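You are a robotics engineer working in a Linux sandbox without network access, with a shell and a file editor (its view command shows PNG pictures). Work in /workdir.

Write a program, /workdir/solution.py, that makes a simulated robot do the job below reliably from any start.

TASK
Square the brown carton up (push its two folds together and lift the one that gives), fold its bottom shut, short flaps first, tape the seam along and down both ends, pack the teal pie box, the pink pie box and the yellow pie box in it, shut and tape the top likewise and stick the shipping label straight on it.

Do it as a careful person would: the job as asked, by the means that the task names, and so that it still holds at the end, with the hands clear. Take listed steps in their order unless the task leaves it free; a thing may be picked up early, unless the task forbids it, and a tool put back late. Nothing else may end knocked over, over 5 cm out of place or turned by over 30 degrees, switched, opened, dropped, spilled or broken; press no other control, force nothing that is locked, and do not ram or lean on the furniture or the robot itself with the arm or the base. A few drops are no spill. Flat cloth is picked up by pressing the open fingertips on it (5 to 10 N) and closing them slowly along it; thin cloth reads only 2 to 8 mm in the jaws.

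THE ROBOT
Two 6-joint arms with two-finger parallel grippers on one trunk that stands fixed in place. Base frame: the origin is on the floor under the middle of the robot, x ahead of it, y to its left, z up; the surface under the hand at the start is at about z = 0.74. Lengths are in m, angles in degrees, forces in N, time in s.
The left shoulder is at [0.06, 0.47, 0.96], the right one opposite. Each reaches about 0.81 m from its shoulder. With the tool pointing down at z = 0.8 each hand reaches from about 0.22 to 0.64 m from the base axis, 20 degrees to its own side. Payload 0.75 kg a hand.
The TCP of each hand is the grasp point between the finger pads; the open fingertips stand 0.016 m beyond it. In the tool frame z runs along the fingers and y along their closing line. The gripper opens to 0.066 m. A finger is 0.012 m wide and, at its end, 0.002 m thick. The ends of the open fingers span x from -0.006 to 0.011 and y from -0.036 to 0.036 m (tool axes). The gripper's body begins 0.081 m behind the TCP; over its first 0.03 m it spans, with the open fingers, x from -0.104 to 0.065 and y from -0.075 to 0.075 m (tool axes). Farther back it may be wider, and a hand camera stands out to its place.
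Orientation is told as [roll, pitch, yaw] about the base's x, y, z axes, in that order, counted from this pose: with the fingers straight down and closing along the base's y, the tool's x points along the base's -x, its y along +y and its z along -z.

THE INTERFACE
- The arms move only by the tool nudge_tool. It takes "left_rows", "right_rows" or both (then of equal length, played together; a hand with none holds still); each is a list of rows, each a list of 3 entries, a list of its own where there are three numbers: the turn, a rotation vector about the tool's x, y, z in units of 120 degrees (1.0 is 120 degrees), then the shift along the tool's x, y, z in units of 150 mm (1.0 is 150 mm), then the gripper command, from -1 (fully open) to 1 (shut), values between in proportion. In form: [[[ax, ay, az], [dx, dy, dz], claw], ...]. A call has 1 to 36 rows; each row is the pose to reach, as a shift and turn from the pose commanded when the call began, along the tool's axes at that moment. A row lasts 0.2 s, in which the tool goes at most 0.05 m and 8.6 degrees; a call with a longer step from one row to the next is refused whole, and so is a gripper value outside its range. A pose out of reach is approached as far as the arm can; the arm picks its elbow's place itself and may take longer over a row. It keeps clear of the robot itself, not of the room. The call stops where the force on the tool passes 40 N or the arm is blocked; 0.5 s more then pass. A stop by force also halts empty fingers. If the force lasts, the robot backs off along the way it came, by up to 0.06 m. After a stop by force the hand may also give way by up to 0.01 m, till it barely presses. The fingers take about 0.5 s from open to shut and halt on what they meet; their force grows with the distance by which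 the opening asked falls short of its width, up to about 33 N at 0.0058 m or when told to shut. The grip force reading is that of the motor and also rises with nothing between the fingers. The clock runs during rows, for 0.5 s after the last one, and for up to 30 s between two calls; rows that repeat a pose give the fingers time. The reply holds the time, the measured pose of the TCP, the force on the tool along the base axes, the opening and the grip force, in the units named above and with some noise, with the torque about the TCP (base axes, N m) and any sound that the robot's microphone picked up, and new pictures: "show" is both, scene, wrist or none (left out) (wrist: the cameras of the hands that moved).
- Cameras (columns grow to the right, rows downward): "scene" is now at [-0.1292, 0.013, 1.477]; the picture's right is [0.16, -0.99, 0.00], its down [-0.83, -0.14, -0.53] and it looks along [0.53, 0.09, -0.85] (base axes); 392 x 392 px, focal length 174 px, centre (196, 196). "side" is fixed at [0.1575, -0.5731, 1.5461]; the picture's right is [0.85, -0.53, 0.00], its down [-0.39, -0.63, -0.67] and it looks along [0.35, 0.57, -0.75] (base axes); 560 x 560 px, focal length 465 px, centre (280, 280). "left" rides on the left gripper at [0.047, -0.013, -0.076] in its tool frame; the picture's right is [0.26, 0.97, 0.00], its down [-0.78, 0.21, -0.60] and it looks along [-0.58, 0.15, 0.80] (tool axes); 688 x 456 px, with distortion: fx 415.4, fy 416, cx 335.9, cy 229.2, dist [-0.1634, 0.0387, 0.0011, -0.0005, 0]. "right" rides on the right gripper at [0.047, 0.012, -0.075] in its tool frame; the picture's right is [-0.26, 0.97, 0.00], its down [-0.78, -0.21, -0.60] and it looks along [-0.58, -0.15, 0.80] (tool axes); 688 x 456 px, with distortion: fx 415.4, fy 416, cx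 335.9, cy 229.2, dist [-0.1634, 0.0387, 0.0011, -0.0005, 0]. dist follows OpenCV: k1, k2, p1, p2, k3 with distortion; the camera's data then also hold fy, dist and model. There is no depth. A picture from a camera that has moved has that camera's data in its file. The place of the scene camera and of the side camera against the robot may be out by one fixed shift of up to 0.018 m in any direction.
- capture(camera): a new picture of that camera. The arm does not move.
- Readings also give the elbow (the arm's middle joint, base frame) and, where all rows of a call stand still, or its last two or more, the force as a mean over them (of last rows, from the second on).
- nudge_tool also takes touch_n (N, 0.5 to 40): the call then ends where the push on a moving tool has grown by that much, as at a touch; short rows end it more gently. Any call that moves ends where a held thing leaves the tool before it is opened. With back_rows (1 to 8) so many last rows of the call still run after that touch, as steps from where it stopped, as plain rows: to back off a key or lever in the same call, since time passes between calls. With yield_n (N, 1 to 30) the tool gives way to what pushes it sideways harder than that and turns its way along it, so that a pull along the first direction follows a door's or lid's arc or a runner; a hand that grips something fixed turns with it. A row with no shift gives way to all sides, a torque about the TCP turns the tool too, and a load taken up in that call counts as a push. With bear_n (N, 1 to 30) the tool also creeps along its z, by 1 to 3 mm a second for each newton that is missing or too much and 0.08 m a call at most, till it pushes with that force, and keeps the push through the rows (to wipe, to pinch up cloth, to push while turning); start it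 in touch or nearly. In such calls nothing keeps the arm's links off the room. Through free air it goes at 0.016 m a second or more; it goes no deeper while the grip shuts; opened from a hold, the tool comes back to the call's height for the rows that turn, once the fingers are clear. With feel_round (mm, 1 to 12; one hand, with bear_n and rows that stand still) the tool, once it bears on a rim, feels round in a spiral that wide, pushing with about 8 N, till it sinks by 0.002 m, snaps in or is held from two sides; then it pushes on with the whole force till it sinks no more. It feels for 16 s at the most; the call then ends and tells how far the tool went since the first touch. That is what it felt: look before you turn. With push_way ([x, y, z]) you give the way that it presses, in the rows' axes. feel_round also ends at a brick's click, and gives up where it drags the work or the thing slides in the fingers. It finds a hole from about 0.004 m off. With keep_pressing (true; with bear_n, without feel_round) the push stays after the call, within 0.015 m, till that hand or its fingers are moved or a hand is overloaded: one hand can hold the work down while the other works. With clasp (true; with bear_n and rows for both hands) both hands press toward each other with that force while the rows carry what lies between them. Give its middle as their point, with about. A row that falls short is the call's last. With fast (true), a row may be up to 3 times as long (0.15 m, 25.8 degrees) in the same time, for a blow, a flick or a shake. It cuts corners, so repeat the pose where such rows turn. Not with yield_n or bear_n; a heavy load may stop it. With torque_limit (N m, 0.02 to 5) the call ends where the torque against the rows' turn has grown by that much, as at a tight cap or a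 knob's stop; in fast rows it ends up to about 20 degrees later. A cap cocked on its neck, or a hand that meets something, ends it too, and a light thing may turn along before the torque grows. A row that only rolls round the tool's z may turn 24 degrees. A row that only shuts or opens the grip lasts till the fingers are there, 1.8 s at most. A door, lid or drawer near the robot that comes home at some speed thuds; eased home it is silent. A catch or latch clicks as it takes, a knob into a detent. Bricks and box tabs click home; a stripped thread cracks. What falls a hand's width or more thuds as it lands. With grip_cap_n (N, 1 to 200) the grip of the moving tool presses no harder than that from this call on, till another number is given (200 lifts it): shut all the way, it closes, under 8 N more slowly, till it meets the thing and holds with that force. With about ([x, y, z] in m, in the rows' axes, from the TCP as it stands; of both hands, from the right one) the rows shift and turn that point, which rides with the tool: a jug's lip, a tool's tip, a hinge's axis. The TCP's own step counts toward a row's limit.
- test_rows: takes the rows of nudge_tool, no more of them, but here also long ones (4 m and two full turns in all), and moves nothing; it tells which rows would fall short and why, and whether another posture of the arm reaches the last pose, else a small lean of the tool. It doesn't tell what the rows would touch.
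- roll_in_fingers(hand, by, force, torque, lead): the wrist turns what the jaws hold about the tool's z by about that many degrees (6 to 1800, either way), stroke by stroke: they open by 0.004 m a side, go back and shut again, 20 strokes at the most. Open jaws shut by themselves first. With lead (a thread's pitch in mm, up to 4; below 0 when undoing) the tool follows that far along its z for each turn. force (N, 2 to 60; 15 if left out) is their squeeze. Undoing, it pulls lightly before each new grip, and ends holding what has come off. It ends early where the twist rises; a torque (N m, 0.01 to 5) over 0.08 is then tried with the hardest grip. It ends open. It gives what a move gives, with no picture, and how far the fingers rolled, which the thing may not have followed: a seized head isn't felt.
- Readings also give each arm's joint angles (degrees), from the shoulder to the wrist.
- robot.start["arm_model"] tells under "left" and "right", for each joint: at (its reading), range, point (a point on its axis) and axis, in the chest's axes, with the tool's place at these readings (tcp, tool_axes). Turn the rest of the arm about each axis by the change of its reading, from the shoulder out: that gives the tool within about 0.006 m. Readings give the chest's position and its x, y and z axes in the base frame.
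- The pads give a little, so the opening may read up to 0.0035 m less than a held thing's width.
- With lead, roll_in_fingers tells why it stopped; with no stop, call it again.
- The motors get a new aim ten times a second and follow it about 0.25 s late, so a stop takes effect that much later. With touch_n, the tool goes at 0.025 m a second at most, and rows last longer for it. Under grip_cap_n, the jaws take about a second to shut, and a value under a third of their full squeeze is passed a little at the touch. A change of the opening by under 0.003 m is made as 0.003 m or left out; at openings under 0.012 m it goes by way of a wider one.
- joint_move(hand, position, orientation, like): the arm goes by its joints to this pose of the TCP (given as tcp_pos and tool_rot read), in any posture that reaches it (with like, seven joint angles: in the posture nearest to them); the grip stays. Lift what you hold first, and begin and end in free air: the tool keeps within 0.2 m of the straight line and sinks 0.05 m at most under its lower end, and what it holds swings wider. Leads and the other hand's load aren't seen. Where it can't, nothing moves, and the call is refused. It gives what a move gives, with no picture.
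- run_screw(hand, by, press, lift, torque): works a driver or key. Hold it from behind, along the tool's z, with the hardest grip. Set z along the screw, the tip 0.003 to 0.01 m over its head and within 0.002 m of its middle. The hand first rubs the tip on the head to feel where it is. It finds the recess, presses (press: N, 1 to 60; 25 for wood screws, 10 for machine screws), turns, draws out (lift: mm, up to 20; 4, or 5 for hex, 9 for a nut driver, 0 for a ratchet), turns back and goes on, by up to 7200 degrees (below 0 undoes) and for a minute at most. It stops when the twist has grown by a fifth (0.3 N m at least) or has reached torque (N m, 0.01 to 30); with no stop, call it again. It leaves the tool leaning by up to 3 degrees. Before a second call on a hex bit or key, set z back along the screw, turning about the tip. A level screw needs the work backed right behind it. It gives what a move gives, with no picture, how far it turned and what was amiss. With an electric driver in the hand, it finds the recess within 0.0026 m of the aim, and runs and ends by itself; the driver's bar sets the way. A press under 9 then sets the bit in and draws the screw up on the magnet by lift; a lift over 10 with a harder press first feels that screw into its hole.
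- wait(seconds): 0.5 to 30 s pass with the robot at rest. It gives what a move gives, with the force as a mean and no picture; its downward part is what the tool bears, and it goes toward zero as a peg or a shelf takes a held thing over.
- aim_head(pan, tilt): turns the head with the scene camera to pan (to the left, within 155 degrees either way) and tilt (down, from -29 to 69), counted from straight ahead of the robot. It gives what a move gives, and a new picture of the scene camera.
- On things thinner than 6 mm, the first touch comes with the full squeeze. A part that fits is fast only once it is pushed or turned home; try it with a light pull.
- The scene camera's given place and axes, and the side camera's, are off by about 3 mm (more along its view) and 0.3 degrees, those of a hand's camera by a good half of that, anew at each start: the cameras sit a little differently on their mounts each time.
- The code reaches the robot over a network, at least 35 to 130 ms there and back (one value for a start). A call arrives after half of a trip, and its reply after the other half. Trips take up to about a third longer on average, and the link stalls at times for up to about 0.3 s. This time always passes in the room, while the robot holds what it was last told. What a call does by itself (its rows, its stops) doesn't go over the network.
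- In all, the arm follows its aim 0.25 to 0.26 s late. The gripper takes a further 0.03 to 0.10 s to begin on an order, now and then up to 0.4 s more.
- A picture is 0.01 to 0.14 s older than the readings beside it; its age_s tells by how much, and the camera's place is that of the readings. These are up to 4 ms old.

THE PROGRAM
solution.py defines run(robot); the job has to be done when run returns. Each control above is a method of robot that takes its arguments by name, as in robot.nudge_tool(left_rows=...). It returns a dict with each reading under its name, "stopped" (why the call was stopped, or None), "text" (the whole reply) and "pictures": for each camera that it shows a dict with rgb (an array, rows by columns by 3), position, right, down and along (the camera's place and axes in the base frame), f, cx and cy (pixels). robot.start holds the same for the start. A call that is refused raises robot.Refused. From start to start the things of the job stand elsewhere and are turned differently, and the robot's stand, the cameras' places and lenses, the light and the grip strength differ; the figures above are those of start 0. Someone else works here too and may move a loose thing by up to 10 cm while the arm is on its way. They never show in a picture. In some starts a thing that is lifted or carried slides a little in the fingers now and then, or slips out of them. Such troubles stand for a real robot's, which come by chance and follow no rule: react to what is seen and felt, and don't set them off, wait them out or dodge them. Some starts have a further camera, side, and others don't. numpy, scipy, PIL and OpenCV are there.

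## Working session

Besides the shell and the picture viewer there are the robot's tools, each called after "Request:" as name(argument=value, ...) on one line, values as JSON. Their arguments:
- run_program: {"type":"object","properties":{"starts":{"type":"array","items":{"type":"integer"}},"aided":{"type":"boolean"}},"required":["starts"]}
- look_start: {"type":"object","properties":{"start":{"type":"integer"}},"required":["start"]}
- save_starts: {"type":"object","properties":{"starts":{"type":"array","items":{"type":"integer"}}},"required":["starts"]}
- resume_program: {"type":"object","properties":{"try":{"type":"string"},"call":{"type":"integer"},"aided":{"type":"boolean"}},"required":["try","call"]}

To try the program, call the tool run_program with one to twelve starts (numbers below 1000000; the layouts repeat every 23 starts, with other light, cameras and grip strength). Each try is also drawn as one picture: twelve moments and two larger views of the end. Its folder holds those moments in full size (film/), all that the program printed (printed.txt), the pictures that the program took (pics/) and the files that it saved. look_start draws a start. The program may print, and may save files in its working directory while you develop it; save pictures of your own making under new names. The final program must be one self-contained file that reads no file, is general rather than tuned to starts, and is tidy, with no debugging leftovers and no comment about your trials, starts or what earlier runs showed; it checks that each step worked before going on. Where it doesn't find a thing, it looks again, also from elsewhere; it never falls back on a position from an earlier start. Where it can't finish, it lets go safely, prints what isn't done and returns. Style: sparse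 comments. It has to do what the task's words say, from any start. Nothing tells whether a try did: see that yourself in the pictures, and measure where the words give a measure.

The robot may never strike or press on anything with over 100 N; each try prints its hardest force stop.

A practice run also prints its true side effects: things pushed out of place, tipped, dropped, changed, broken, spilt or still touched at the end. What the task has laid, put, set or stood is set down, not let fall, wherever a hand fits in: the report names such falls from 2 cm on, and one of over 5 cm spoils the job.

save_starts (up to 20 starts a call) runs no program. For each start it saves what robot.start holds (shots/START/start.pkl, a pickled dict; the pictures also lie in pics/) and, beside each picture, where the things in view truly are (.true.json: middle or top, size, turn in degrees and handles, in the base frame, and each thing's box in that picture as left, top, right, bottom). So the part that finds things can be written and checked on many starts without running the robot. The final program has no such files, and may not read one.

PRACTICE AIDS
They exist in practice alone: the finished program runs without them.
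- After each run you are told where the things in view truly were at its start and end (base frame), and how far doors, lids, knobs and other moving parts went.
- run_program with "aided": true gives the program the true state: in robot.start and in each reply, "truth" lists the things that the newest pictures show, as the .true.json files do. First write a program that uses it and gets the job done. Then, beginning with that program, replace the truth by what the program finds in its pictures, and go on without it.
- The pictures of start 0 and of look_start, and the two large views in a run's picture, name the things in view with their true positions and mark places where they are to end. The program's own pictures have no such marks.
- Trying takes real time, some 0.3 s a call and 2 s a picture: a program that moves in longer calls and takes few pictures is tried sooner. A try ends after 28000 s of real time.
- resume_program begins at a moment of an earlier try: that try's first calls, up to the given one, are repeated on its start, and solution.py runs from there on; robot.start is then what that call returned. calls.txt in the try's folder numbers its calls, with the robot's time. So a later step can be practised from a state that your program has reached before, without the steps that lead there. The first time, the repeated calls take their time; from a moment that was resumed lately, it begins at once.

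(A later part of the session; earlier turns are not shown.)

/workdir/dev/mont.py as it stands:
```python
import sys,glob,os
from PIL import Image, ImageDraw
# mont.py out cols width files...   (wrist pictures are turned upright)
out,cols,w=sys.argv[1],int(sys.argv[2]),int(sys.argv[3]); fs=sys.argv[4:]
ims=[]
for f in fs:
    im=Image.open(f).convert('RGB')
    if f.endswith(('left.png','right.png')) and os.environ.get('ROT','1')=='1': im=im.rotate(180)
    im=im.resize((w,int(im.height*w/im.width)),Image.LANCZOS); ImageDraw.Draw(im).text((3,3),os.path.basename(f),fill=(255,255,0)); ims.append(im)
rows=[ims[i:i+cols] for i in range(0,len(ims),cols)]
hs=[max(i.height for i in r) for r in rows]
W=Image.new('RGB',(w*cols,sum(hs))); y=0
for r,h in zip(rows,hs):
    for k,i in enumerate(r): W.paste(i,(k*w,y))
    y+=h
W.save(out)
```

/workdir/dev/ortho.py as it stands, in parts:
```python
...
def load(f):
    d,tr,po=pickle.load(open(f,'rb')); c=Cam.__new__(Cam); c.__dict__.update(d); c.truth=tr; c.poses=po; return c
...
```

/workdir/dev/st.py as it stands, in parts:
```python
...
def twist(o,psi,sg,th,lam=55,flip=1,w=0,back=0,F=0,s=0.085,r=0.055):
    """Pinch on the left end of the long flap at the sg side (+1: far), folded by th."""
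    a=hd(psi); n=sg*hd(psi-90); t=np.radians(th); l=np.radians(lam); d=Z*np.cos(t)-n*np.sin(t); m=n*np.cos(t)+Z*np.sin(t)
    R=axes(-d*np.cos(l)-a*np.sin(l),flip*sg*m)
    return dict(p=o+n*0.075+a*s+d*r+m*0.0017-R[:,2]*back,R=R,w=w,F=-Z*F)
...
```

```bash
cd /workdir; cat dev/st.py dev/e25.py; cat x.sh lg.sh pic.sh
```

```text
def things(b,cams=('side',)):
    T={}
    for c in cams:
        b.cap(c); T.update({t['name'].replace('brown carton', '').strip(): t for t in b.last.get('truth', [])})
    return T
def straddle(W,A,th,w=None):
    t=np.radians(th); w=w or float(np.interp(th,[30,90],[0.036,0.06]))
    D=(w/2-0.0035/np.cos(t/2))/np.tan(t/2)
    R=A@lean(90-th/2,90,sg=1)
    return dict(p=W(0,0.21+0.15*np.cos(t),0.0035+0.15*np.sin(t))+R[:,2]*(D-0.017),R=R,w=w)
def frame(c,yaw):
    e,n=hd(yaw),hd(yaw+90); o=np.r_[c[:2],0.74]-0.105*e
    return (lambda x,s,h: o+n*x+e*s+Z*h), rz(np.radians(yaw+90))
def tp(b,tag,a='left'):
    h=b.h[a]; log(tag,'tip',((h.p+h.R[:,2]*0.017)*1000).round(1),'F',h.force.round())
def crack(b,c,yaw,top=105):
    W,A=frame(c,yaw); RL=A@lean(48,-3,sg=-1); RR=A@lean(45,90,sg=1); w=0.06; X=-0.065; S=0.125
    b.jmove('left',tip(W(-0.125,S,0.10),RL)['p'],RL); b.jmove('right',tip(W(X,0.375,0.08),RR,-w/2)['p'],RR)
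    b.go(left=tip(W(-0.133,S,0.025),RL,w=0), right=tip(W(X,0.375,0.025),RR,-w/2,w=w))
    b.go(left=tip(W(-0.133,S,0.007),RL), right=tip(W(X,0.375,0.002),RR,-w/2),step=0.006,hold=1); tp(b,'a'); b.settle('left',tol=0.001); tp(b,'a')
    for x in (-0.129,-0.125,-0.121):
        b.go(left=tip(W(x,S,0.007),RL),step=0.002,hold=1); tp(b,'b'); b.settle('left',tries=1)
    b.go(left=tip(W(-0.12,S,0.004),RL,F=A@[1,0,-8]),step=0.002,hold=1); tp(b,'press')
    b.go(right=tip(W(X,0.352,0.002),RR,-w/2),step=0.004)
    def P(a):
        r=np.interp(a,[0,30],[0.142,0.132]); a=np.radians(a)
        return tip(W(X,0.21+r*np.cos(a)+0.0035*np.sin(a),0.0035+r*np.sin(a)-0.0035*np.cos(a)),RR,-w/2,w=w)
    b.play({'right':[row(P(t)) for t in np.r_[np.linspace(1,top,21),np.linspace(top-5,38,10)]]}); tp(b,'held')
    b.go(right=dict(by=A@[0,-0.05,0.0]),left=dict(F=O3,by=A@[-0.005,0,0.008])); b.go(left=dict(by=A@[-0.01,0.03,0.08]))
def square(b,c,yaw,th,shift,top=152):
    W,A=frame(c,yaw); RL=A@lean(25,-90,True,1); t=np.radians(th); s0=0.014/np.tan(t)-0.005
    b.go(right=dict(by=A@[0.065,-shift,0.07]),left=dict(by=[0,0.05,0.08]))
    b.jgo(left=tip(W(0,-0.015,0.09),RL,w=0.06)); b.go(left=tip(W(0,-0.012,0.014),RL,x=-0.004),step=0.02)
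    RL=A@lean(50,-90,True,1)
    b.go(left=tip(W(0,s0+shift,0.016),RL,x=-0.004),step=0.012); b.show('shift',['left'],q=True)
    T=things(b); ang(b); c,yaw=T['']['centre'],T['']['yaw']; W,A=frame(c,yaw)
    s=straddle(W,A,th); b.go(right=dict(s,p=s['p']-s['R'][:,2]*0.05,w=0.06)); b.go(right=s,step=0.01)
    ts=np.linspace(th,92,12); rr=[straddle(W,A,t) for t in ts]
    b.play({'right':[row(d,1.5*d['R'][:,2]) for d in rr],'left':[row(tip(W(0,0.014/np.tan(np.radians(t))-0.004,0.016),RL,x=-0.004,w=0.06)) for t in ts]}); b.show('92'); b.cap('side'); ang(b)
    b.go(right=dict(F=[0,0,-4])); b.go(left=dict(by=A@[0,0.04,0.03])); b.go(left=dict(by=A@[-0.1,0.12,0.12])); ang(b)
    b.play({'right':[row(straddle(W,A,t),Z*-np.interp(t,[92,130],[4,1.5])) for t in np.linspace(92,top,13)]}); b.show('top',['right']); b.cap('side'); ang(b)
    b.play({'right':[row(straddle(W,A,t),Z*-np.interp(t,[92,130],[0,1])) for t in np.linspace(top,88,13)]}); ang(b)
    b.go(right=dict(by=A@[0,-0.04,0.04],F=O3)); b.cap('side'); ang(b)
def pose(b,cams=('side','scene'),dry=None):
    if DRY: return dry
    T=things(b,cams); g=lambda k: np.array(T[k]['centre'])
    # model positions in the carton frame, with shear
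    th=np.radians(np.mean([T[k]['now'] for k in('left wall','right wall') if k in T] or [180-T['back wall']['now']])); e=np.array([-np.cos(th),np.sin(th),0])
    M={'':-0.0765*e,'back wall':0.0765*e,'left wall':np.array([0.1067,0,0]),'right wall':np.array([-0.1067,0,0])}
    A,B=[],[]
    for k,m in M.items():
        if k in T: A.append(m); B.append(g(k))
        for end,sg in (('top',1),('bottom',-1)):
            f=(k.split()[0] if k else 'front')+' %s flap'%end
            if f in T:
                an=np.radians(T[f]['now']); n=unit(m*[0,1,0]) if k in('','back wall') else np.sign(m[0])*np.array([np.sin(th),np.cos(th),0])
                h=0.0505 if k in('','back wall') else 0.0465
                A.append(m+Z*sg*(h+0.038*np.cos(an))-n*0.038*np.sin(an)); B.append(g(f))
    A,B=np.array(A),np.array(B); r,res=Rot.align_vectors(B-B.mean(0),A-A.mean(0)); R=r.as_matrix(); c=B.mean(0)-R@A.mean(0)
    log('   pose',c,'a',R[:,0].round(2),'c',R[:,2].round(2),'th',np.degrees(th).round(),'res',round(res,4),' '.join('%s=%.0f'%(''.join(w[0] for w in k.split()),t['now']) for k,t in sorted(T.items()) if 'flap' in k and abs(t['now'])>2.5))
    return c,R,np.degrees(th)
def clasp_tool(c,R,sg,al,gap=0,F=0,up=1,off=O3):
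    N=sg*R[:,0]; al=np.radians(al); z=-(N*np.cos(al)+R[:,1]*np.sin(al)); x=-up*R[:,1]; x=unit(x-z*(x@z))
    T=np.column_stack([x,np.cross(z,x),z]); reach=max(-(T@[u,0,0.017])@N for u in(-0.004,0.006))
    return dict(p=c+R@off+N*(0.1085+gap+reach)+(T[:,2]*0.017-N*(N@T[:,2])*0.017)*-1,R=T,w=0.064,F=-N*F)
def carry(b,keys,F=3.5,up=1,off=O3):
    P={'left':[],'right':[]}
    for (c0,R0_,a0),(c1,R1,a1) in zip(keys,keys[1:]):
        w=rv(R1@R0_.T); n=int(max(np.linalg.norm(c1-c0)/0.015,np.degrees(np.linalg.norm(w))/4,np.abs(np.subtract(a1,a0)).max()/5))+1
        for k in np.arange(1,n+1)/n:
            for i,(h,sg) in enumerate((('left',1),('right',-1))):
                P[h].append(row(d:=clasp_tool(c0+(c1-c0)*k,ex(w*k)@R0_,sg,a0[i]+(a1[i]-a0[i])*k,0,F,up,off)))
    return b.play(P)
def both(c,R,al,**k): return dict(left=clasp_tool(c,R,1,al[0],**k),right=clasp_tool(c,R,-1,al[1],**k))
def standing(psi,inv): return np.column_stack([hd(psi),hd(psi-90 if inv else psi+90),-Z if inv else Z])
def pinch_tool(hinge,R,beta=0,deep=0.025,sg=1,w=0):
    """R: carton axes; the flap on the +b wall's bottom edge, bent outward by beta."""
    z=ex(R[:,0]*np.radians(beta))@R[:,2]; T=axes(z,sg*np.cross(z,R[:,0]))
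    return dict(p=hinge-z*(0.076-deep),R=T,w=w)
def path(keys,f,step=0.02,turn=5):
    out=[]
    for k0,k1 in zip(keys,keys[1:]):
        k0,k1=np.array(k0,float),np.array(k1,float); a,c=f(*k0),f(*k1)
        n=int(max(np.linalg.norm(a['p']-c['p'])/step,np.degrees(np.linalg.norm(rv(a['R'].T@c['R'])))/turn))+1
        out+=[f(*(k0+(k1-k0)*k)) for k in np.arange(1,n+1)/n]
    return out
def tumble(b,c,R,th,c2,psi,sg,lam=16):
    hinge=c+R@[-0.075*np.cos(np.radians(th)),0.0767,-0.0505]+R[:,0]*0.075*np.cos(np.radians(th)); y0=np.degrees(np.arctan2(R[1,0],R[0,0])); R2=standing(psi,True); h2=c2+R2@[0,0.0767,-0.0505]
    def f(x,y,z,yaw,phi):
        d=pinch_tool(np.array([x,y,z]),ex(hd(yaw)*np.radians(phi))@np.column_stack([hd(yaw),Z,hd(yaw-90)]),sg=sg,deep=0.02)
        z=d['R'][:,2]; d['R']=axes(z+hd(yaw)*np.tan(np.radians(lam)),d['R'][:,1]); return d
    up=lambda t: 0.757+0.156*np.cos(np.radians(t))+0.177*np.sin(np.radians(t))
    K=[(*hinge,y0,0),(*hinge+Z*0.02,y0,0)]+[(*(hinge+(h2-hinge)*(t/90)**2)[:2],up(t),y0+(psi-y0)*t/90,t) for t in range(15,91,15)]
    K2=[K[-1],(*h2[:2],0.927,psi,92),(*h2[:2],0.917,psi,90)]
    P,P2=path(K,f),path(K2,f); d=f(*K[0]); z=d['R'][:,2]
    b.jmove('right',d['p']-z*0.07+Z*0.08,d['R'],then=P+P2); b.go(right=dict(p=d['p']-z*0.06,w=0.04)); b.go(right=dict(p=d['p']),step=0.015); b.go(right=dict(w=0),hold=3); b.show('pinch',['right'],q=True); pose(b,('side',))
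    b.R.load=0.8; b.play({'right':[row(d) for d in P]}); b.show('hang',['right'],q=True); pose(b,('side',))
    b.play({'right':[row(d) for d in P2]}); b.R.load=0; b.show('down',['right'],q=True)
def sflap(o,psi,sg,th,r,L,side=0,gap=0,F=0,flip=1,off=0):
    """Closed tips on the outside of the short flap at the sg end."""
    a=sg*hd(psi); t=np.radians(th); d=-a*np.sin(t)+Z*np.cos(t); n=a*np.cos(t)+Z*np.sin(t)
    R=lean(L,psi+(180 if sg>0 else 0),False,flip); hx=unit(R[:,0]*[1,1,0]); R=ex(np.cross(Z,hx)*np.radians(side))@R
    return tip(o+a*0.105-Z*0.004+d*r+n*(0.0034+0.002+gap)+hx*off,R,w=0,F=-n*F)
def lflap(o,psi,sg,th,r,L,gap=0,F=0,w=0.04,s=0,az=0):
    a=sg*hd(psi-90); t=np.radians(th); d=-a*np.sin(t)+Z*np.cos(t); n=a*np.cos(t)+Z*np.sin(t)
    R=lean(L,psi-90+az+(180 if sg>0 else 0),True,1)
    return tip(o+hd(psi)*s+a*0.075+d*r+n*(0.0034+0.003+gap),R,w=w,F=-n*F)
def top_of(b,dry,inv):
    c,R,th=pose(b,dry=dry); assert abs(R[2,2])>0.99; psi=np.degrees(np.arctan2(R[1,0],R[0,0]))%180
    return c+Z*0.0505,psi,th
def hold_tool(o,psi,sg,s,lam,flip,w=0,deep=0.02,up=0):
    """Pinch on the long flap at the sg side (+1: hd(psi-90)); lam leans the tool toward +a."""
    R=axes(-Z-hd(psi)*np.tan(np.radians(lam)),flip*hd(psi-90))
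    return dict(p=o+hd(psi)*s+sg*hd(psi-90)*0.0767+Z*(0.076-deep+up),R=R,w=w)
def world(o,psi,*ang): globals()['WORLD']=(o,psi,ang) if o is not None else None
def twist(o,psi,sg,th,lam=55,flip=1,w=0,back=0,F=0,s=0.085,r=0.055):
    """Pinch on the left end of the long flap at the sg side (+1: far), folded by th."""
    a=hd(psi); n=sg*hd(psi-90); t=np.radians(th); l=np.radians(lam); d=Z*np.cos(t)-n*np.sin(t); m=n*np.cos(t)+Z*np.sin(t)
    R=axes(-d*np.cos(l)-a*np.sin(l),flip*sg*m)
    return dict(p=o+n*0.075+a*s+d*r+m*0.0017-R[:,2]*back,R=R,w=w,F=-Z*F)
def lay(o,psi,h,ln=46.5,roll=20,s=0.055,off=0.01,F=0):
    R=ex(-hd(psi)*np.radians(roll))@lean(ln,psi,False,1)
    return tip(o+hd(psi)*s+hd(psi-90)*off+Z*h,R,x=0.006,w=0,F=-Z*F)
def run(robot):
    b = restore(robot,34,'set')
    o,psi,th=top_of(b,(np.array([0.3885,-0.1275,0.8665]),standing(147,True),87),True); world(o,psi,66,57,0,0)
    T=lambda t,**k: twist(o,psi,1,t,flip=FL,**k); d=T(0,w=0.03,back=0.06)
    b.jmove('left',d['p']+Z*0.02,d['R'],then=[T(t) for t in range(0,80,10)]); b.go(left=d); b.go(left=T(0,w=0.03)); b.go(left=T(0),hold=2); b.show('pinch',['left'],q=True)
    b.go(right=dict(by=Z*0.03)); b.go(right=lay(o,psi,0.11)); b.go(right=lay(o,psi,0.05)); b.show('over',['right'],q=True)
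    world(o,psi,(60,95),(57,95),0,0); b.go(right=lay(o,psi,-0.005,F=10),step=0.008,hold=1); b.show('lay'); pose(b,('side','scene'))
    world(o,psi,95,95,(0,45),0); b.play({'left':[row(T(t,F=2)) for t in range(5,46,5)]}); b.show('45',q=True); pose(b,('side','scene'))
    world(o,psi,88,88,45,0); b.go(right=lay(o,psi,0.02,off=0.005)); b.go(right=lay(o,psi,0.11,off=0.0)); pose(b)
    world(o,psi,88,88,(45,75),0); b.play({'left':[row(T(t,F=4)) for t in range(50,76,5)]}); b.show('75',q=True); pose(b)
    world(o,psi,88,88,(75,38),0); b.play({'left':[row(T(t)) for t in range(70,37,-8)]}); b.go(left=T(38,w=0.025),hold=1); world(o,psi,88,88,38,0); b.go(left=T(38,w=0.025,back=0.05)); pose(b); keep(b,'A')
FL=-1
#!/bin/sh
cd /workdir; ./mk.sh dev/base.py dev/kin.py dev/vis.py dev/bot3.py "$@"; python3 dev/dry.py 2>&1 | tail -40
#!/bin/sh
# lg.sh [RUN] : compact log (latest run by default)
d=$(ls -d /workdir/runs/${1:-}* | tail -1); echo $d
sed 's/  */ /g; s/\[ /[/g; s/\. / /g; s/\.]/]/g' $d/log.txt | awk '!/^UNREACH/ || n++<2' | cut -c1-${2:-200}
#!/bin/sh
# pic.sh cols width [pattern] : montage of the latest run's own pictures
d=$(ls -d /workdir/runs/${RUN:-}* | tail -1)
python3 /workdir/dev/mont.py /tmp/m.png $1 $2 $(ls $d/pics/*.png | grep -v '/000_' | grep -E "${3:-.}" | sort)
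```

```bash
cd /workdir; cat dev/dry.py dev/geo.py dev/gun.py dev/plan3.py dev/vis.py; sed -i 's/s=0.055,off=0.01,F=0/s=0.055,off=0.015,F=0/' dev/st.py; sed -i 's/range(5,46,5)/range(5,41,5)/; s/(0,45),0/(0,40),0/; s/88,88,45,0/88,88,40,0/; s/(45,75)/(40,75)/; s/range(50,76,5)/range(45,76,5)/' dev/e25.py; ./x.sh dev/st.py dev/e25.py
```

```text
# dry run of solution.py with an ideal robot
import pickle,sys,os,copy,numpy as np,warnings,traceback
warnings.simplefilter('ignore')
os.makedirs('/tmp/dry',exist_ok=True); src=open('/workdir/solution.py').read(); st=pickle.load(open('/workdir/shots/%s/start.pkl'%(sys.argv[1] if len(sys.argv)>1 else 22),'rb')); os.chdir('/tmp/dry')
G={'DRY':True}; exec(compile(src,'solution.py','exec'),G); K={'np':np}; exec(''.join(open('/workdir/dev/%s.py'%f).read() for f in('base','kin','geo')),K)
HH=('left','right')
class Fake:
    class Refused(Exception): pass
    def __init__(s):
        st['truth']=eval(open('/workdir/dev/drytruth.txt').read()); s.start=st; s.d=dict(st); s.d['text']=''; s.arm={h:K['Arm'](st['arm_model'][h]) for h in HH}; s.n=0
    def check(s,b,QQ,n):
        worst={}
        def bad(key,v,lim):
            if v<lim: worst[key]=min(worst.get(key,9),round(float(v),3))
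        for h in HH:
            arm=s.arm[h]
            for q,w in QQ.get(h,[]):
                bad(h[0]+'lim',min((q-arm.rng[:,0]).min(),(arm.rng[:,1]-q).min()),0.1); bad(h[0]+'straight',q[2]-0.196,0.3); bad(h[0]+'sing',abs(q[4]),0.12)
                for e,v in K['gaps'](arm,h,q,w).items(): bad(h[0]+e,v,-0.003 if e=='table' else 0.003)
        W=G.get('WORLD')
        for h in QQ if W else ():
            for i,(q,w) in enumerate(QQ[h]):
                p,R=s.arm[h].fk(q); pl=K['plates'](W[0],W[1],[np.linspace(*t,n)[i] if isinstance(t,tuple) else t for t in W[2]])
                for pn,P in K['parts'](h,w).items():
                    if pn=='tip': continue
                    for e,(o,A,lo,hi) in pl.items(): bad(h[0]+':'+pn+'/'+e,K['box_gap']((p+P@R.T-o)@A,lo,hi).min(),0.006)
        for i in range(n): bad('arms',K['apart'](*[K['limb'](s.arm[h],h,*(QQ[h][i] if h in QQ else (b.h[h].q,b.h[h].w))) for h in HH]),0.02)
        if worst:
            ln=[f for f in traceback.extract_stack() if f.filename=='solution.py' and f.name not in('play','go','jgo','settle')][-2:]
            print(ln[-1].name,'c%d'%b.n,src.split('\n')[ln[-1].lineno-1].strip()[:30],'|',' '.join('%s %.0f'%(k,v*1000) for k,v in worst.items()))
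    def nudge_tool(s,**k):
        d=s.d=dict(s.d)
        for h in HH:
            if h+'_rows' not in k: continue
            p0=np.array(d[h+'_tcp_pos']); R0=K['rpy'](*d[h+'_tool_rot']); q=K['q6'](d[h+'_joint angles'])
            for i,(a,t,c) in enumerate(k[h+'_rows']):
                p=p0+R0@np.array(t)*.15; R=R0@K['ex'](np.radians(np.array(a)*120)); q,m=s.arm[h].ik(p,R,q)
            b=G['BOT'].h[h]; q=b.q-b.dq; p,R=s.arm[h].fk(q)
            d[h+'_tcp_pos']=p.tolist(); d[h+'_tool_rot']=K['to_rpy'](R).tolist(); d[h+'_joint angles']=np.degrees(np.insert(q,2,0)).tolist()
        return d
    def joint_move(s,hand,position,orientation,like):
        d=s.d=dict(s.d); d[hand+'_tcp_pos']=position; d[hand+'_tool_rot']=orientation; d[hand+'_joint angles']=like; return d
    def capture(s,camera): return s.d
    def wait(s,seconds): return s.d
    def aim_head(s,pan,tilt): return s.d
G['DRYSHOW']=1; G['run'](Fake())
os.system('grep -E "UNREACH|JUMP" log.txt | head -4')
def corners(x, y, z): return np.array([[a, b, c] for a in x for b in y for c in z]) / 1000
def shell(x, y, z, d=9):
    g = [np.linspace(*v, max(2, int(abs(v[1] - v[0]) / d) + 1)) for v in (x, y, z)]; P = corners(*g) * 1000
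    return P[sum((P[:, i] == v[0]) | (P[:, i] == v[1]) for i, v in enumerate((x, y, z))) > 0] / 1000
_C = {}
def parts(name, w=0.066):
    """Points on the outline of a gripper, in its tool frame."""
    h = round(w * 500); k = (name, h)
    if k not in _C:
        cam = (-33, 8) if name == 'left' else (-8, 33); zs = np.r_[17, 10, np.arange(2, -72, -9)]; f = lambda z, v: np.interp(-z, [-17, 14, 45, 72], v)
        F = np.concatenate([corners(np.linspace(f(z, [-4, -16, -28, -28]), f(z, [6, 17, 28, 28]), 3), [s * (h + f(z, v)) for s in (-1, 1) for v in ([2, 14, 27, 27], [0, 0, 6, 6])], [z]) for z in zs])
        _C[k] = dict(tip=F[F[:, 2] > -0.02], fing=F[F[:, 2] <= -0.02], rail=shell((-22, 22), (-76, 76), (-96, -72)), cam=shell((35, 58), cam, (-90, -68)), hous=shell((-120, -40), (-24, 24), (-135, -95)), wrist=shell((-35, 35), (-35, 35), (-230, -96), 14))
    return _C[k]
def hull(name, w=0.066): return np.concatenate(list(parts(name, w).values()))
def box_gap(X, lo, hi):
    d = np.maximum(np.array(lo) - X, X - np.array(hi)); return np.linalg.norm(np.maximum(d, 0), axis=-1) + np.minimum(d.max(-1), 0)
ENV = dict(body=([-1, -1, 0], [0.18, 1, 0.84]), table=([0.2, -1, 0], [1, 1, 0.738]), pies=([0.25, 0.075, 0], [0.6, 0.4, 0.78]), feeder=([0.5, 0.04, 0], [0.78, 0.3, 0.815]), gun=([0.33, -0.6, 0], [0.68, -0.39, 0.8]), leaf=([0.72, -0.45, 0], [1, 0.05, 1.0]))
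def limb(arm, name, q, w=0.066):
    p, R, el, wr = arm.fk(q, True); return p + hull(name, w) @ R.T, np.linspace(el, wr, 12)
def gaps(arm, name, q, w=0.066):
    G, F = limb(arm, name, q, w)
    return {k: min(box_gap(G, *v).min(), box_gap(F, *v).min() - 0.03) for k, v in ENV.items()}
from scipy.spatial import cKDTree
def apart(A, B):
    d = lambda U, V: cKDTree(U).query(V)[0].min()
    return min(d(A[0], B[0]) - 0.004, d(A[0], B[1]) - 0.035, d(A[1], B[0]) - 0.035, d(A[1], B[1]) - 0.07)
def plates(o, psi, ang):
    """Carton as oriented boxes; ang: left short, right short, far long, near long."""
    a = np.array([np.cos(np.radians(psi)), np.sin(np.radians(psi)), 0]); Z = np.array([0, 0, 1.]); bb = np.cross(a, Z); out = {}
    for k, n, t, half, wid, dz in (('L', a, ang[0], 0.105, 0.072, -0.004), ('R', -a, ang[1], 0.105, 0.072, -0.004), ('F', bb, ang[2], 0.075, 0.105, 0), ('N', -bb, ang[3], 0.075, 0.105, 0)):
        h = o + n * half + Z * dz; u = np.cross(Z, n); out['wall' + k] = (h, np.column_stack([u, Z, n]), [-wid, -0.2, 0], [wid, 0, 0.0034])
        if t is not None:
            t = np.radians(t); out['flap' + k] = (h, np.column_stack([u, Z * np.cos(t) - n * np.sin(t), n * np.cos(t) + Z * np.sin(t)]), [-wid, 0, 0], [wid, 0.076, 0.0034])
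    return out
Z = np.array([0, 0, 1.0])
def hd(a): return np.array([np.cos(np.radians(a)), np.sin(np.radians(a)), 0])
def gunR(psi, phi):
    M = hd(psi); f = np.radians(phi)
    u = -Z * np.cos(f) - M * np.sin(f); v = -Z * np.sin(f) + M * np.cos(f)
    return np.column_stack([u, -v, np.cross(Z, M)])
GP, GR = np.array([-0.1957, 0.033, -0.0028]), rpy(0, -39, 0)
def hand(p, R): return np.array(p) + R @ GP, R @ GR
def take_gun(b, o=(0.6415, -0.52, 0.773)):
    p, R = np.array(o) + [-0.187, 0.033, -0.002], rpy(0, -10, 0)
    b.go(right=(p - R[:, 2] * 0.07 + Z * 0.04, R, op(0.05))); b.go(right=(p - R[:, 2] * 0.05,)); b.go(right=(p,), step=0.01, hold=2); b.show('at', ['right'])
    b.go(right=(p, R, 1), hold=4); b.show('grip', ['right']); b.cap('right', 'grip')
    b.go(right=(p + Z * 0.2,), step=0.015, hold=3); b.show('lift', ['right']); b.cap('right', 'lift'); b.truth('tape', rep=b.rep)
exec(''.join(open('/workdir/dev/%s.py'%f).read() for f in('base','kin','geo','gun')))
import sys
st=pickle.load(open('/workdir/shots/22/start.pkl','rb')); A=Arm(st['arm_model']['right'])
def test(c,psi,zt,GRx,ph=(-10,20,58,38),full=False):
    M=hd(psi); c=np.r_[c,zt]; K=np.array([(-0.14,-0.055,ph[0]),(-0.121,0.012,ph[0]),(0,0.012,ph[1]),(0.121,0.012,ph[2]),(0.121,-0.055,ph[2]),(0.121,-0.055,ph[3])])
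    K=np.r_[K[:1],*[np.linspace(a,b,4)[1:] for a,b in zip(K,K[1:])]]
    best=None
    for n in ((0,1,0),(2,-1,0),(-2,-1,0),(2,1,0),(-2,1,0)):
        q=np.array([0,0,0,*n],float); out=[]; first=True
        for s,h,f in K:
            G=gunR(psi,f); q1,m=A.ik(c+M*s+Z*h+G@GP,G@GRx,q)
            if first: q1=wrap(q1); first=False; j=0
            else: j=abs(q1-q).max()
            q=q1; straight=q[2]-0.196
            if straight<0.05: return (-1,None)
            out.append((straight,min((q-A.rng[:,0]).min(),(A.rng[:,1]-q).min()),abs(q[4]),*np.degrees(q),*( list(gaps(A,'right',q,0.02).values()) if full else [])))
        o=np.array(out); sc=min(o[:,0].min()-0.2,o[:,1].min(),o[:,2].min())
        if best is None or sc>best[0]: best=(sc,o)
    return best
if __name__=='__main__':
  for nm,GRx in (('norm',rpy(0,-39,0)),('yaw',rpy(0,-60,0)@rz(np.pi))):
    for psi in range(-180,180,15):
        for zt in (0.92,0.847):
            r=[(test((x,y),psi,zt,GRx,ph)[0],x,y,ph[0]) for x in (0.38,0.44,0.5,0.56) for y in (-0.26,-0.19,-0.12) for ph in ((-30,10,58,38),(0,25,58,38))]
            r.sort(reverse=True)
            if r[0][0]>0: print(nm,psi,zt,' '.join('%.2f@(%.2f,%.2f,%d)'%v for v in r[:5] if v[0]>0))
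class Cam:
    """Pinhole camera with OpenCV distortion; R's columns are right, down, along."""
    def __init__(s, pic):
        s.p = np.array(pic['position'], float)
        u, _, vt = np.linalg.svd(np.column_stack([pic['right'], pic['down'], pic['along']])); s.R = u @ vt
        s.f = np.array([pic['f'], pic.get('fy', pic['f'])]); s.c = np.array([pic['cx'], pic['cy']]) - 0.5
        s.d = np.array(pic['dist'], float) if pic.get('dist') is not None else np.zeros(5)
        s.rgb = pic['rgb']
    def pix(s, X):
        z = np.maximum(X[..., 2:], 1e-3); x = X[..., :2] / z
        r2 = np.minimum((x ** 2).sum(-1, keepdims=True), 2.0); k1, k2, p1, p2, k3 = s.d
        a, b = x[..., :1], x[..., 1:]
        t = np.concatenate([2 * p1 * a * b + p2 * (r2 + 2 * a * a), p1 * (r2 + 2 * b * b) + 2 * p2 * a * b], -1)
        return (x * (1 + r2 * (k1 + r2 * (k2 + r2 * k3))) + t) * s.f + s.c
    def proj(s, P):
        return s.pix((np.asarray(P, float) - s.p) @ s.R)
    def ray(s, uv):
        uv = np.asarray(uv, float); x = (uv - s.c) / s.f
        for _ in range(12):
            x = x + (uv - s.pix(np.concatenate([x, np.ones_like(x[..., :1])], -1))) / s.f
        return np.concatenate([x, np.ones_like(x[..., :1])], -1) @ s.R.T
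    def on(s, uv, z):
        r = s.ray(uv); return s.p + r * ((z - s.p[2]) / r[..., 2:])
def bil(img, uv):
    m = uv.astype(np.float32); sh = m.shape[:-1]; m = m.reshape(-1, m.shape[-2], 2)
    o = cv2.remap(img, m[..., 0], m[..., 1], cv2.INTER_LINEAR, borderMode=cv2.BORDER_REPLICATE)
    return o.reshape(sh + img.shape[2:])
run c120 b.jmove('left',d['p']+Z*0.02,d | l:fing/flapF 1
run c124 world(o,psi,(60,95),(57,95),0, | r:rail/flapR -1 r:hous/flapF 5
run c125 world(o,psi,95,95,(0,40),0); b | l:fing/flapF 0
run c126 world(o,psi,88,88,40,0); b.go( | r:fing/flapF -1 r:rail/flapR -1 r:rail/flapF 4 r:cam/flapN 4 r:wrist/flapF 6
run c127 world(o,psi,88,88,40,0); b.go( | r:rail/flapF 5
run c128 world(o,psi,88,88,(40,75),0);  | l:fing/flapF 0 l:fing/wallL 5 l:fing/flapL 2
run c129 world(o,psi,88,88,(75,38),0);  | l:fing/flapF 0
```

Request:
resume_program(try="034_start22", call=117, aided=true)

```text
start 22: the program ran to its end; ended at 173 s after 27 calls; force stops 0; side effects: none; picture: runs/035_start22/film.png
truly, at the start (base frame, m): brown carton middle [0.465, -0.065, 0.742], turned -90.0 degrees; pie box middle [0.43, 0.125, 0.762], turned 0.0 degrees; brown carton inside top [0.42, -0.065, 0.818], turned -90.0 degrees; pie box middle [0.43, 0.205, 0.762], turned 0.0 degrees; pie box middle [0.43, 0.285, 0.762], turned 0.0 degrees; shipping label middle [0.62, 0.16, 0.815], turned -90.0 degrees; order tray middle [0.43, 0.205, 0.745], turned -90.0 degrees; brown carton left bottom flap middle [0.38, -0.035, 0.748], turned to 0.0 degrees (shut 90.0, open 0.0); brown carton front bottom flap middle [0.376, -0.065, 0.742], turned to 0.0 degrees (shut 90.0, open 0.0); brown carton back bottom flap middle [0.376, -0.215, 0.751], turned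 to 0.0 degrees (shut 90.0, open 0.0); brown carton left wall middle [0.465, -0.035, 0.748], turned to 2.0 degrees (shut 90.0, open 0.0); brown carton right bottom flap middle [0.38, -0.245, 0.744], turned to -0.0 degrees (shut 90.0, open 0.0); brown carton back wall middle [0.465, -0.215, 0.751], turned to 178.0 degrees (shut 90.0, open 0.0); brown carton right wall middle [0.465, -0.245, 0.744], turned to 2.0 degrees (shut 90.0, open 0.0); label feeder middle [0.646, 0.16, 0.777], turned -90.0 degrees; brown carton left top flap middle [0.55, -0.035, 0.748], turned to 0.0 degrees (shut 90.0, open 0.0)
truly, at the end (base frame, m): brown carton middle [0.343, -0.192, 0.866], turned -33.0 degrees; pie box middle [0.43, 0.125, 0.762], turned 0.0 degrees; brown carton inside top [0.385, -0.128, 0.911], turned -33.0 degrees; pie box middle [0.43, 0.205, 0.762], turned 0.0 degrees; pie box middle [0.43, 0.285, 0.762], turned 0.0 degrees; shipping label middle [0.62, 0.16, 0.815], turned -90.0 degrees; brown carton left bottom flap middle [0.329, -0.093, 0.919], turned to 81.9 degrees (shut 90.0, open 0.0); brown carton back bottom flap middle [0.42, -0.085, 0.949], turned to 34.5 degrees (shut 90.0, open 0.0); brown carton left wall middle [0.298, -0.071, 0.866], turned to 87.5 degrees (shut 90.0, open 0.0); brown carton front bottom flap middle [0.343, -0.193, 0.955], turned to -0.9 degrees (shut 90.0, open 0.0); brown carton right bottom flap middle [0.446, -0.165, 0.914], turned to 88.3 degrees (shut 90.0, open 0.0); brown carton back wall middle [0.432, -0.067, 0.866], turned to 92.5 degrees (shut 90.0, open 0.0); brown carton left top flap middle [0.298, -0.071, 0.782], turned to 0.0 degrees (shut 90.0, open 0.0); brown carton right wall middle [0.477, -0.187, 0.866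], turned to 87.5 degrees (shut 90.0, open 0.0); brown carton back top flap middle [0.432, -0.067, 0.778], turned to 0.0 degrees (shut 90.0, open 0.0); brown carton front top flap middle [0.344, -0.192, 0.778], turned to 0.9 degrees (shut 90.0, open 0.0)
truly, parts that move: brown carton left bottom flap turns from 90 (shut) to 0 (open) degrees: 0 at the start, 0 to 108.9 on the way, 81.9 at the end; brown carton front bottom flap turns from 90 (shut) to 0 (open) degrees: 0 at the start, -0.9 to 2.2 on the way, -0.9 at the end; brown carton back bottom flap turns from 90 (shut) to 0 (open) degrees: 0 at the start, -0.9 to 73.6 on the way, 34.5 at the end; brown carton left wall turns from 90 (shut) to 0 (open) degrees: 2 at the start, 2 to 92.7 on the way, 87.5 at the end; brown carton right bottom flap turns from 90 (shut) to 0 (open) degrees: -0 at the start, -0 to 105 on the way, 88.3 at the end; brown carton back wall turns from 90 (shut) to 0 (open) degrees: 178 at the start, 87.3 to 178 on the way, 92.5 at the end; brown carton right wall turns from 90 (shut) to 0 (open) degrees: 2 at the start, 2 to 92.7 on the way, 87.5 at the end; brown carton left top flap turns from 90 (shut) to 0 (open) degrees: 0 at the start, 0 to 0 on the way, 0 at the end
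```

```bash
cd /workdir; ./lg.sh; ./pic.sh 4 400 side
```

```text
/workdir/runs/035_start22
 pose [0.3885 -0.1275 0.8664] a [-0.84 0.54 -0 ] c [-0 -0 -1] th 87.0 res 0.0019 lbf=66 rbf=57
pinch c123 l p [0.36 -0.016 0.971] dp [1.3 1 -0.7] dq [-0.2 0 0.1 -0.3 -0 0.4] F [-4 8 1] w 0.0023 q [68 21 96 -65 30 -97]
over c126 r p [0.362 -0.092 0.981] dp [0 -1.6 1 ] dq [-0.2 -0.2 0.3 0.1 0.1 -0.1] F [0 1 3] w 0.0 q [33 27 81 51 83 -42]
lay c127 l p [0.36 -0.016 0.971] dp [1.4 0.9 -0.8] dq [-0.2 0.1 0.1 -0.3 -0 0.4] F [-3 7 1] w 0.0023
lay c127 r p [0.363 -0.095 0.911] dp [1.3 -4.4 -14.4] dq [-0.2 0.9 0.8 -1 -1.1 -0.8] F [3 1 11] w 0.0
 pose [0.3888 -0.128 0.8664] a [-0.84 0.54 -0 ] c [0 0 -1] th 88.0 res 0.0019 lbf=108 rbf=103
45 c130 l p [0.342 -0.044 0.961] dp [3.5 3.1 0.8] dq [-0.5 -0.3 0.2 0.3 -0.1 1.6] F [-1 9 5] w 0.0026 q [78 36 77 -71 61 -121]
45 c130 r p [0.363 -0.096 0.909] dp [1.1 -5.3 -16 ] dq [-0.2 1 0.9 -1.2 -1.1 -0.8] F [2 1 8] w 0.0 q [33 32 86 51 77 -49]
 pose [0.3882 -0.1287 0.8664] a [-0.84 0.54 0 ] c [-0 0 -1] th 87.0 res 0.0018 bbf=36 lbf=109 rbf=105
 pose [0.3871 -0.1301 0.8663] a [-0.84 0.54 0 ] c [-0 0 -1] th 88.0 res 0.0019 bbf=38 lbf=83 rbf=88
75 c137 l p [0.331 -0.061 0.933] dp [2 1.6 0.4] dq [-0.2 -0.4 0.5 0.1 -0.3 0.7] F [-0 11 9] w 0.0023 q [83 52 65 -85 79 -143]
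75 c137 r p [0.353 -0.103 1.038] dp [-0.7 0.3 -1.9] dq [0.1 0 0.3 -0.1 -0.2 0 ] F [1 1 -5] w 0.0 q [32 21 78 50 89 -36]
 pose [0.3867 -0.13 0.8667] a [-0.84 0.54 -0 ] c [0 -0 -1] th 87.0 res 0.002 bbf=74 lbf=88 rbf=89
 pose [0.3876 -0.1294 0.8664] a [-0.84 0.54 0 ] c [0 0 -1] th 88.0 res 0.002 bbf=34 lbf=82 rbf=88
KEEP A call 144
```

View /tmp/m.png

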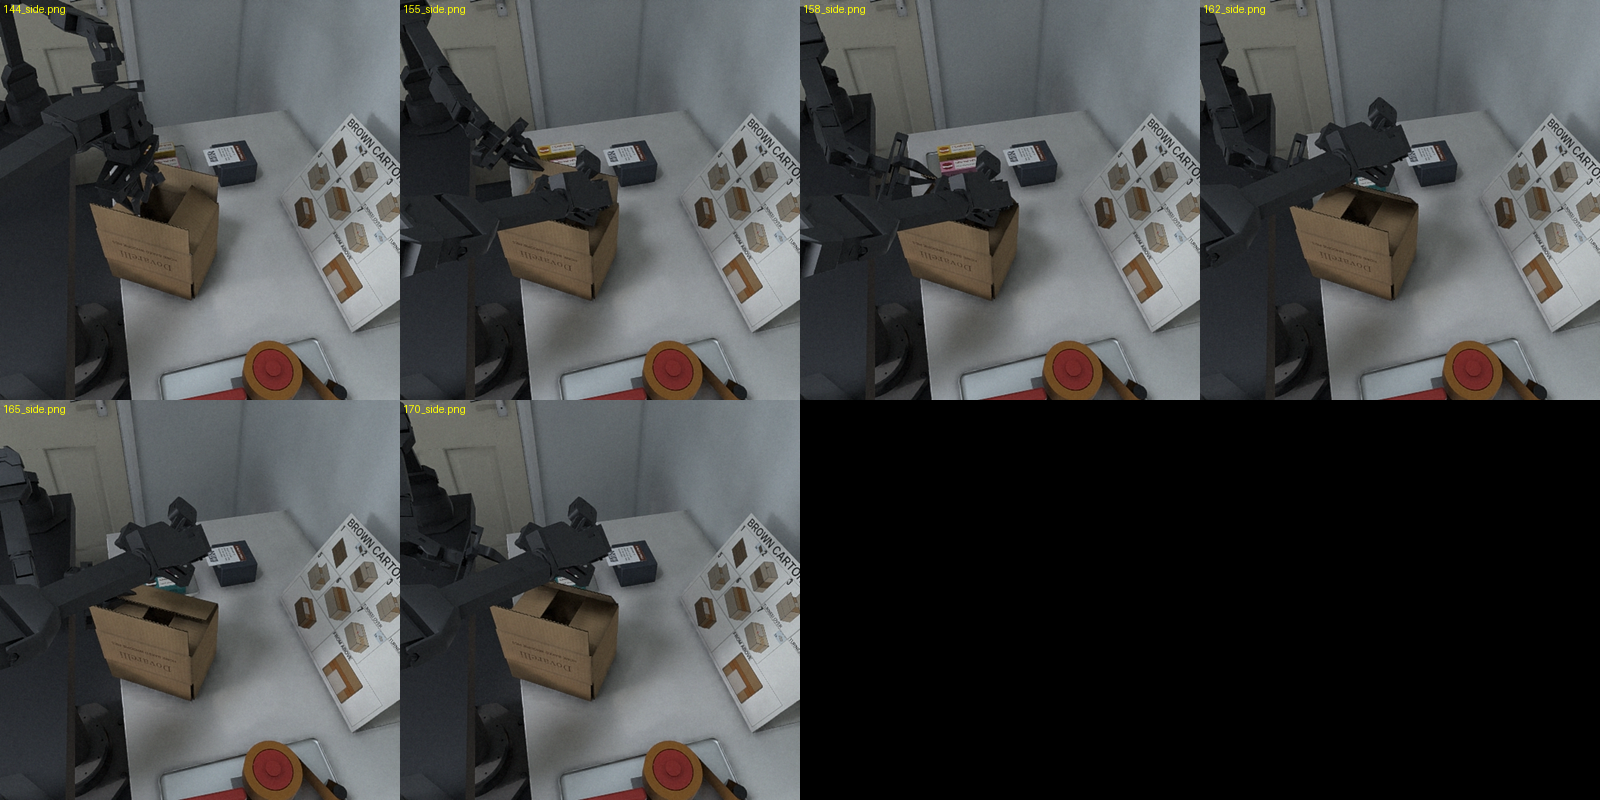

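```bash
cd /workdir
python3 - <<'E'
import json
for c in ('side','right'):
    T=json.load(open('shots/22/pics/000_%s.true.json'%c))
    T=T if isinstance(T,list) else T.get('things',T)
    for t in T:
        if 'tape' in t['name'] or 'gun' in t['name'] or 'tray' in t['name']: print(c,t)
E
cat dev/e9.py; grep -h -i "tape" runs/009*/log.txt | head -12; ls runs/009*/pics | head -40
```

```text
side {'name': 'order tray', 'centre': [0.43, 0.205, 0.745], 'size': [0.24, 0.2, 0.011], 'yaw': -90.0, 'tilt': 0, 'foot_top_z': [0.74, 0.751], 'box': [175, 203, 280, 287]}
right {'name': 'order tray', 'centre': [0.43, 0.205, 0.745], 'size': [0.24, 0.2, 0.011], 'yaw': -90.0, 'tilt': 0, 'foot_top_z': [0.74, 0.751], 'box': [523, -7, 699, 116]}
def lean(t,sg=1):
    t=np.radians(t); return axes([0,np.sin(t),-np.cos(t)],[sg,0,0])
def run(robot):
    b = Bot(robot)
    RL=lean(-21); RR=lean(21,-1); X=0.465
    b.jmove('left',[X,0.10,0.86],RL); b.jmove('right',[X,-0.36,0.86],RR)
    b.go(left=tip([X,0.055,0.76],RL), right=tip([X,-0.335,0.76],RR))
    b.go(left=tip([X,0.053,0.744],RL), right=tip([X,-0.335,0.745],RR),step=0.01); b.show('down',q=True)
    b.go(left=tip([X,0.045,0.744],RL), right=tip([X,-0.324,0.745],RR),step=0.004); b.show('in'); b.cap('left'); b.cap('right'); b.cap('side'); ang(b)
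    b.go(left=dict(F=[0,-8,-3]),right=dict(F=[0,8,0]),hold=2); b.show('F8'); ang(b)
    keep(b,'in')
    b.go(left={},right={},hold=35,kw=dict(clasp=True,bear_n=30)); b.show('clasp'); ang(b); b.cap('left'); b.cap('right'); b.cap('side'); ang(b)
  T red tape gun [0.496, -0.468, 0.926] yaw 0.0 tilt 31
  T red tape gun [0.518, -0.201, 0.923] yaw -15.0 tilt 90
  T red tape gun [0.519, -0.2, 0.914] yaw -14.0 tilt 91
  T red tape gun [0.521, -0.199, 0.914] yaw -12.0 tilt 91
  T red tape gun [0.461, -0.182, 0.914] yaw -12.0 tilt 91
  T red tape gun [0.417, -0.178, 0.943] yaw -20.0 tilt 89
  T red tape gun [0.529, -0.205, 0.899] yaw 166.0 tilt 89
  T red tape gun [0.542, -0.207, 0.872] yaw 166.0 tilt 90
  T red tape gun [0.525, -0.204, 0.897] yaw 166.0 tilt 89
000_left.json
000_left.png
000_right.json
000_right.png
000_scene.json
000_scene.png
000_side.json
000_side.png
007_right.json
007_right.png
010_right.json
010_right.png
017_left.json
017_left.png
019_left.json
019_left.png
021_left.json
021_left.png
024_left.json
024_left.png
025_side.json
025_side.png
027_left.json
027_left.png
028_side.json
028_side.png
031_left.json
031_left.png
032_side.json
032_side.png
034_left.json
034_left.png
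035_side.json
035_side.png
038_left.json
038_left.png
039_side.json
039_side.png
```

```bash
cd /workdir; python3 - <<'E'
import json,glob
seen=set()
for f in sorted(glob.glob('shots/*/pics/000_*.true.json')):
    T=json.load(open(f)); T=T if isinstance(T,list) else T.get('things',T)
    s=f.split('/')[1]
    for t in T:
        if 'tape' in t['name'] and (s,t['name']) not in seen:
            seen.add((s,t['name']))
            if len(seen)<3: print(f,t)
            else: print(s,t['name'],t['centre'],t['yaw'],end=' | ')
E
python3 dev/mont.py /tmp/m.png 3 560 runs/009*/pics/{025,028,035}_side.png runs/009*/pics/{024,027,034}_left.png
```

```text
(no output)
```

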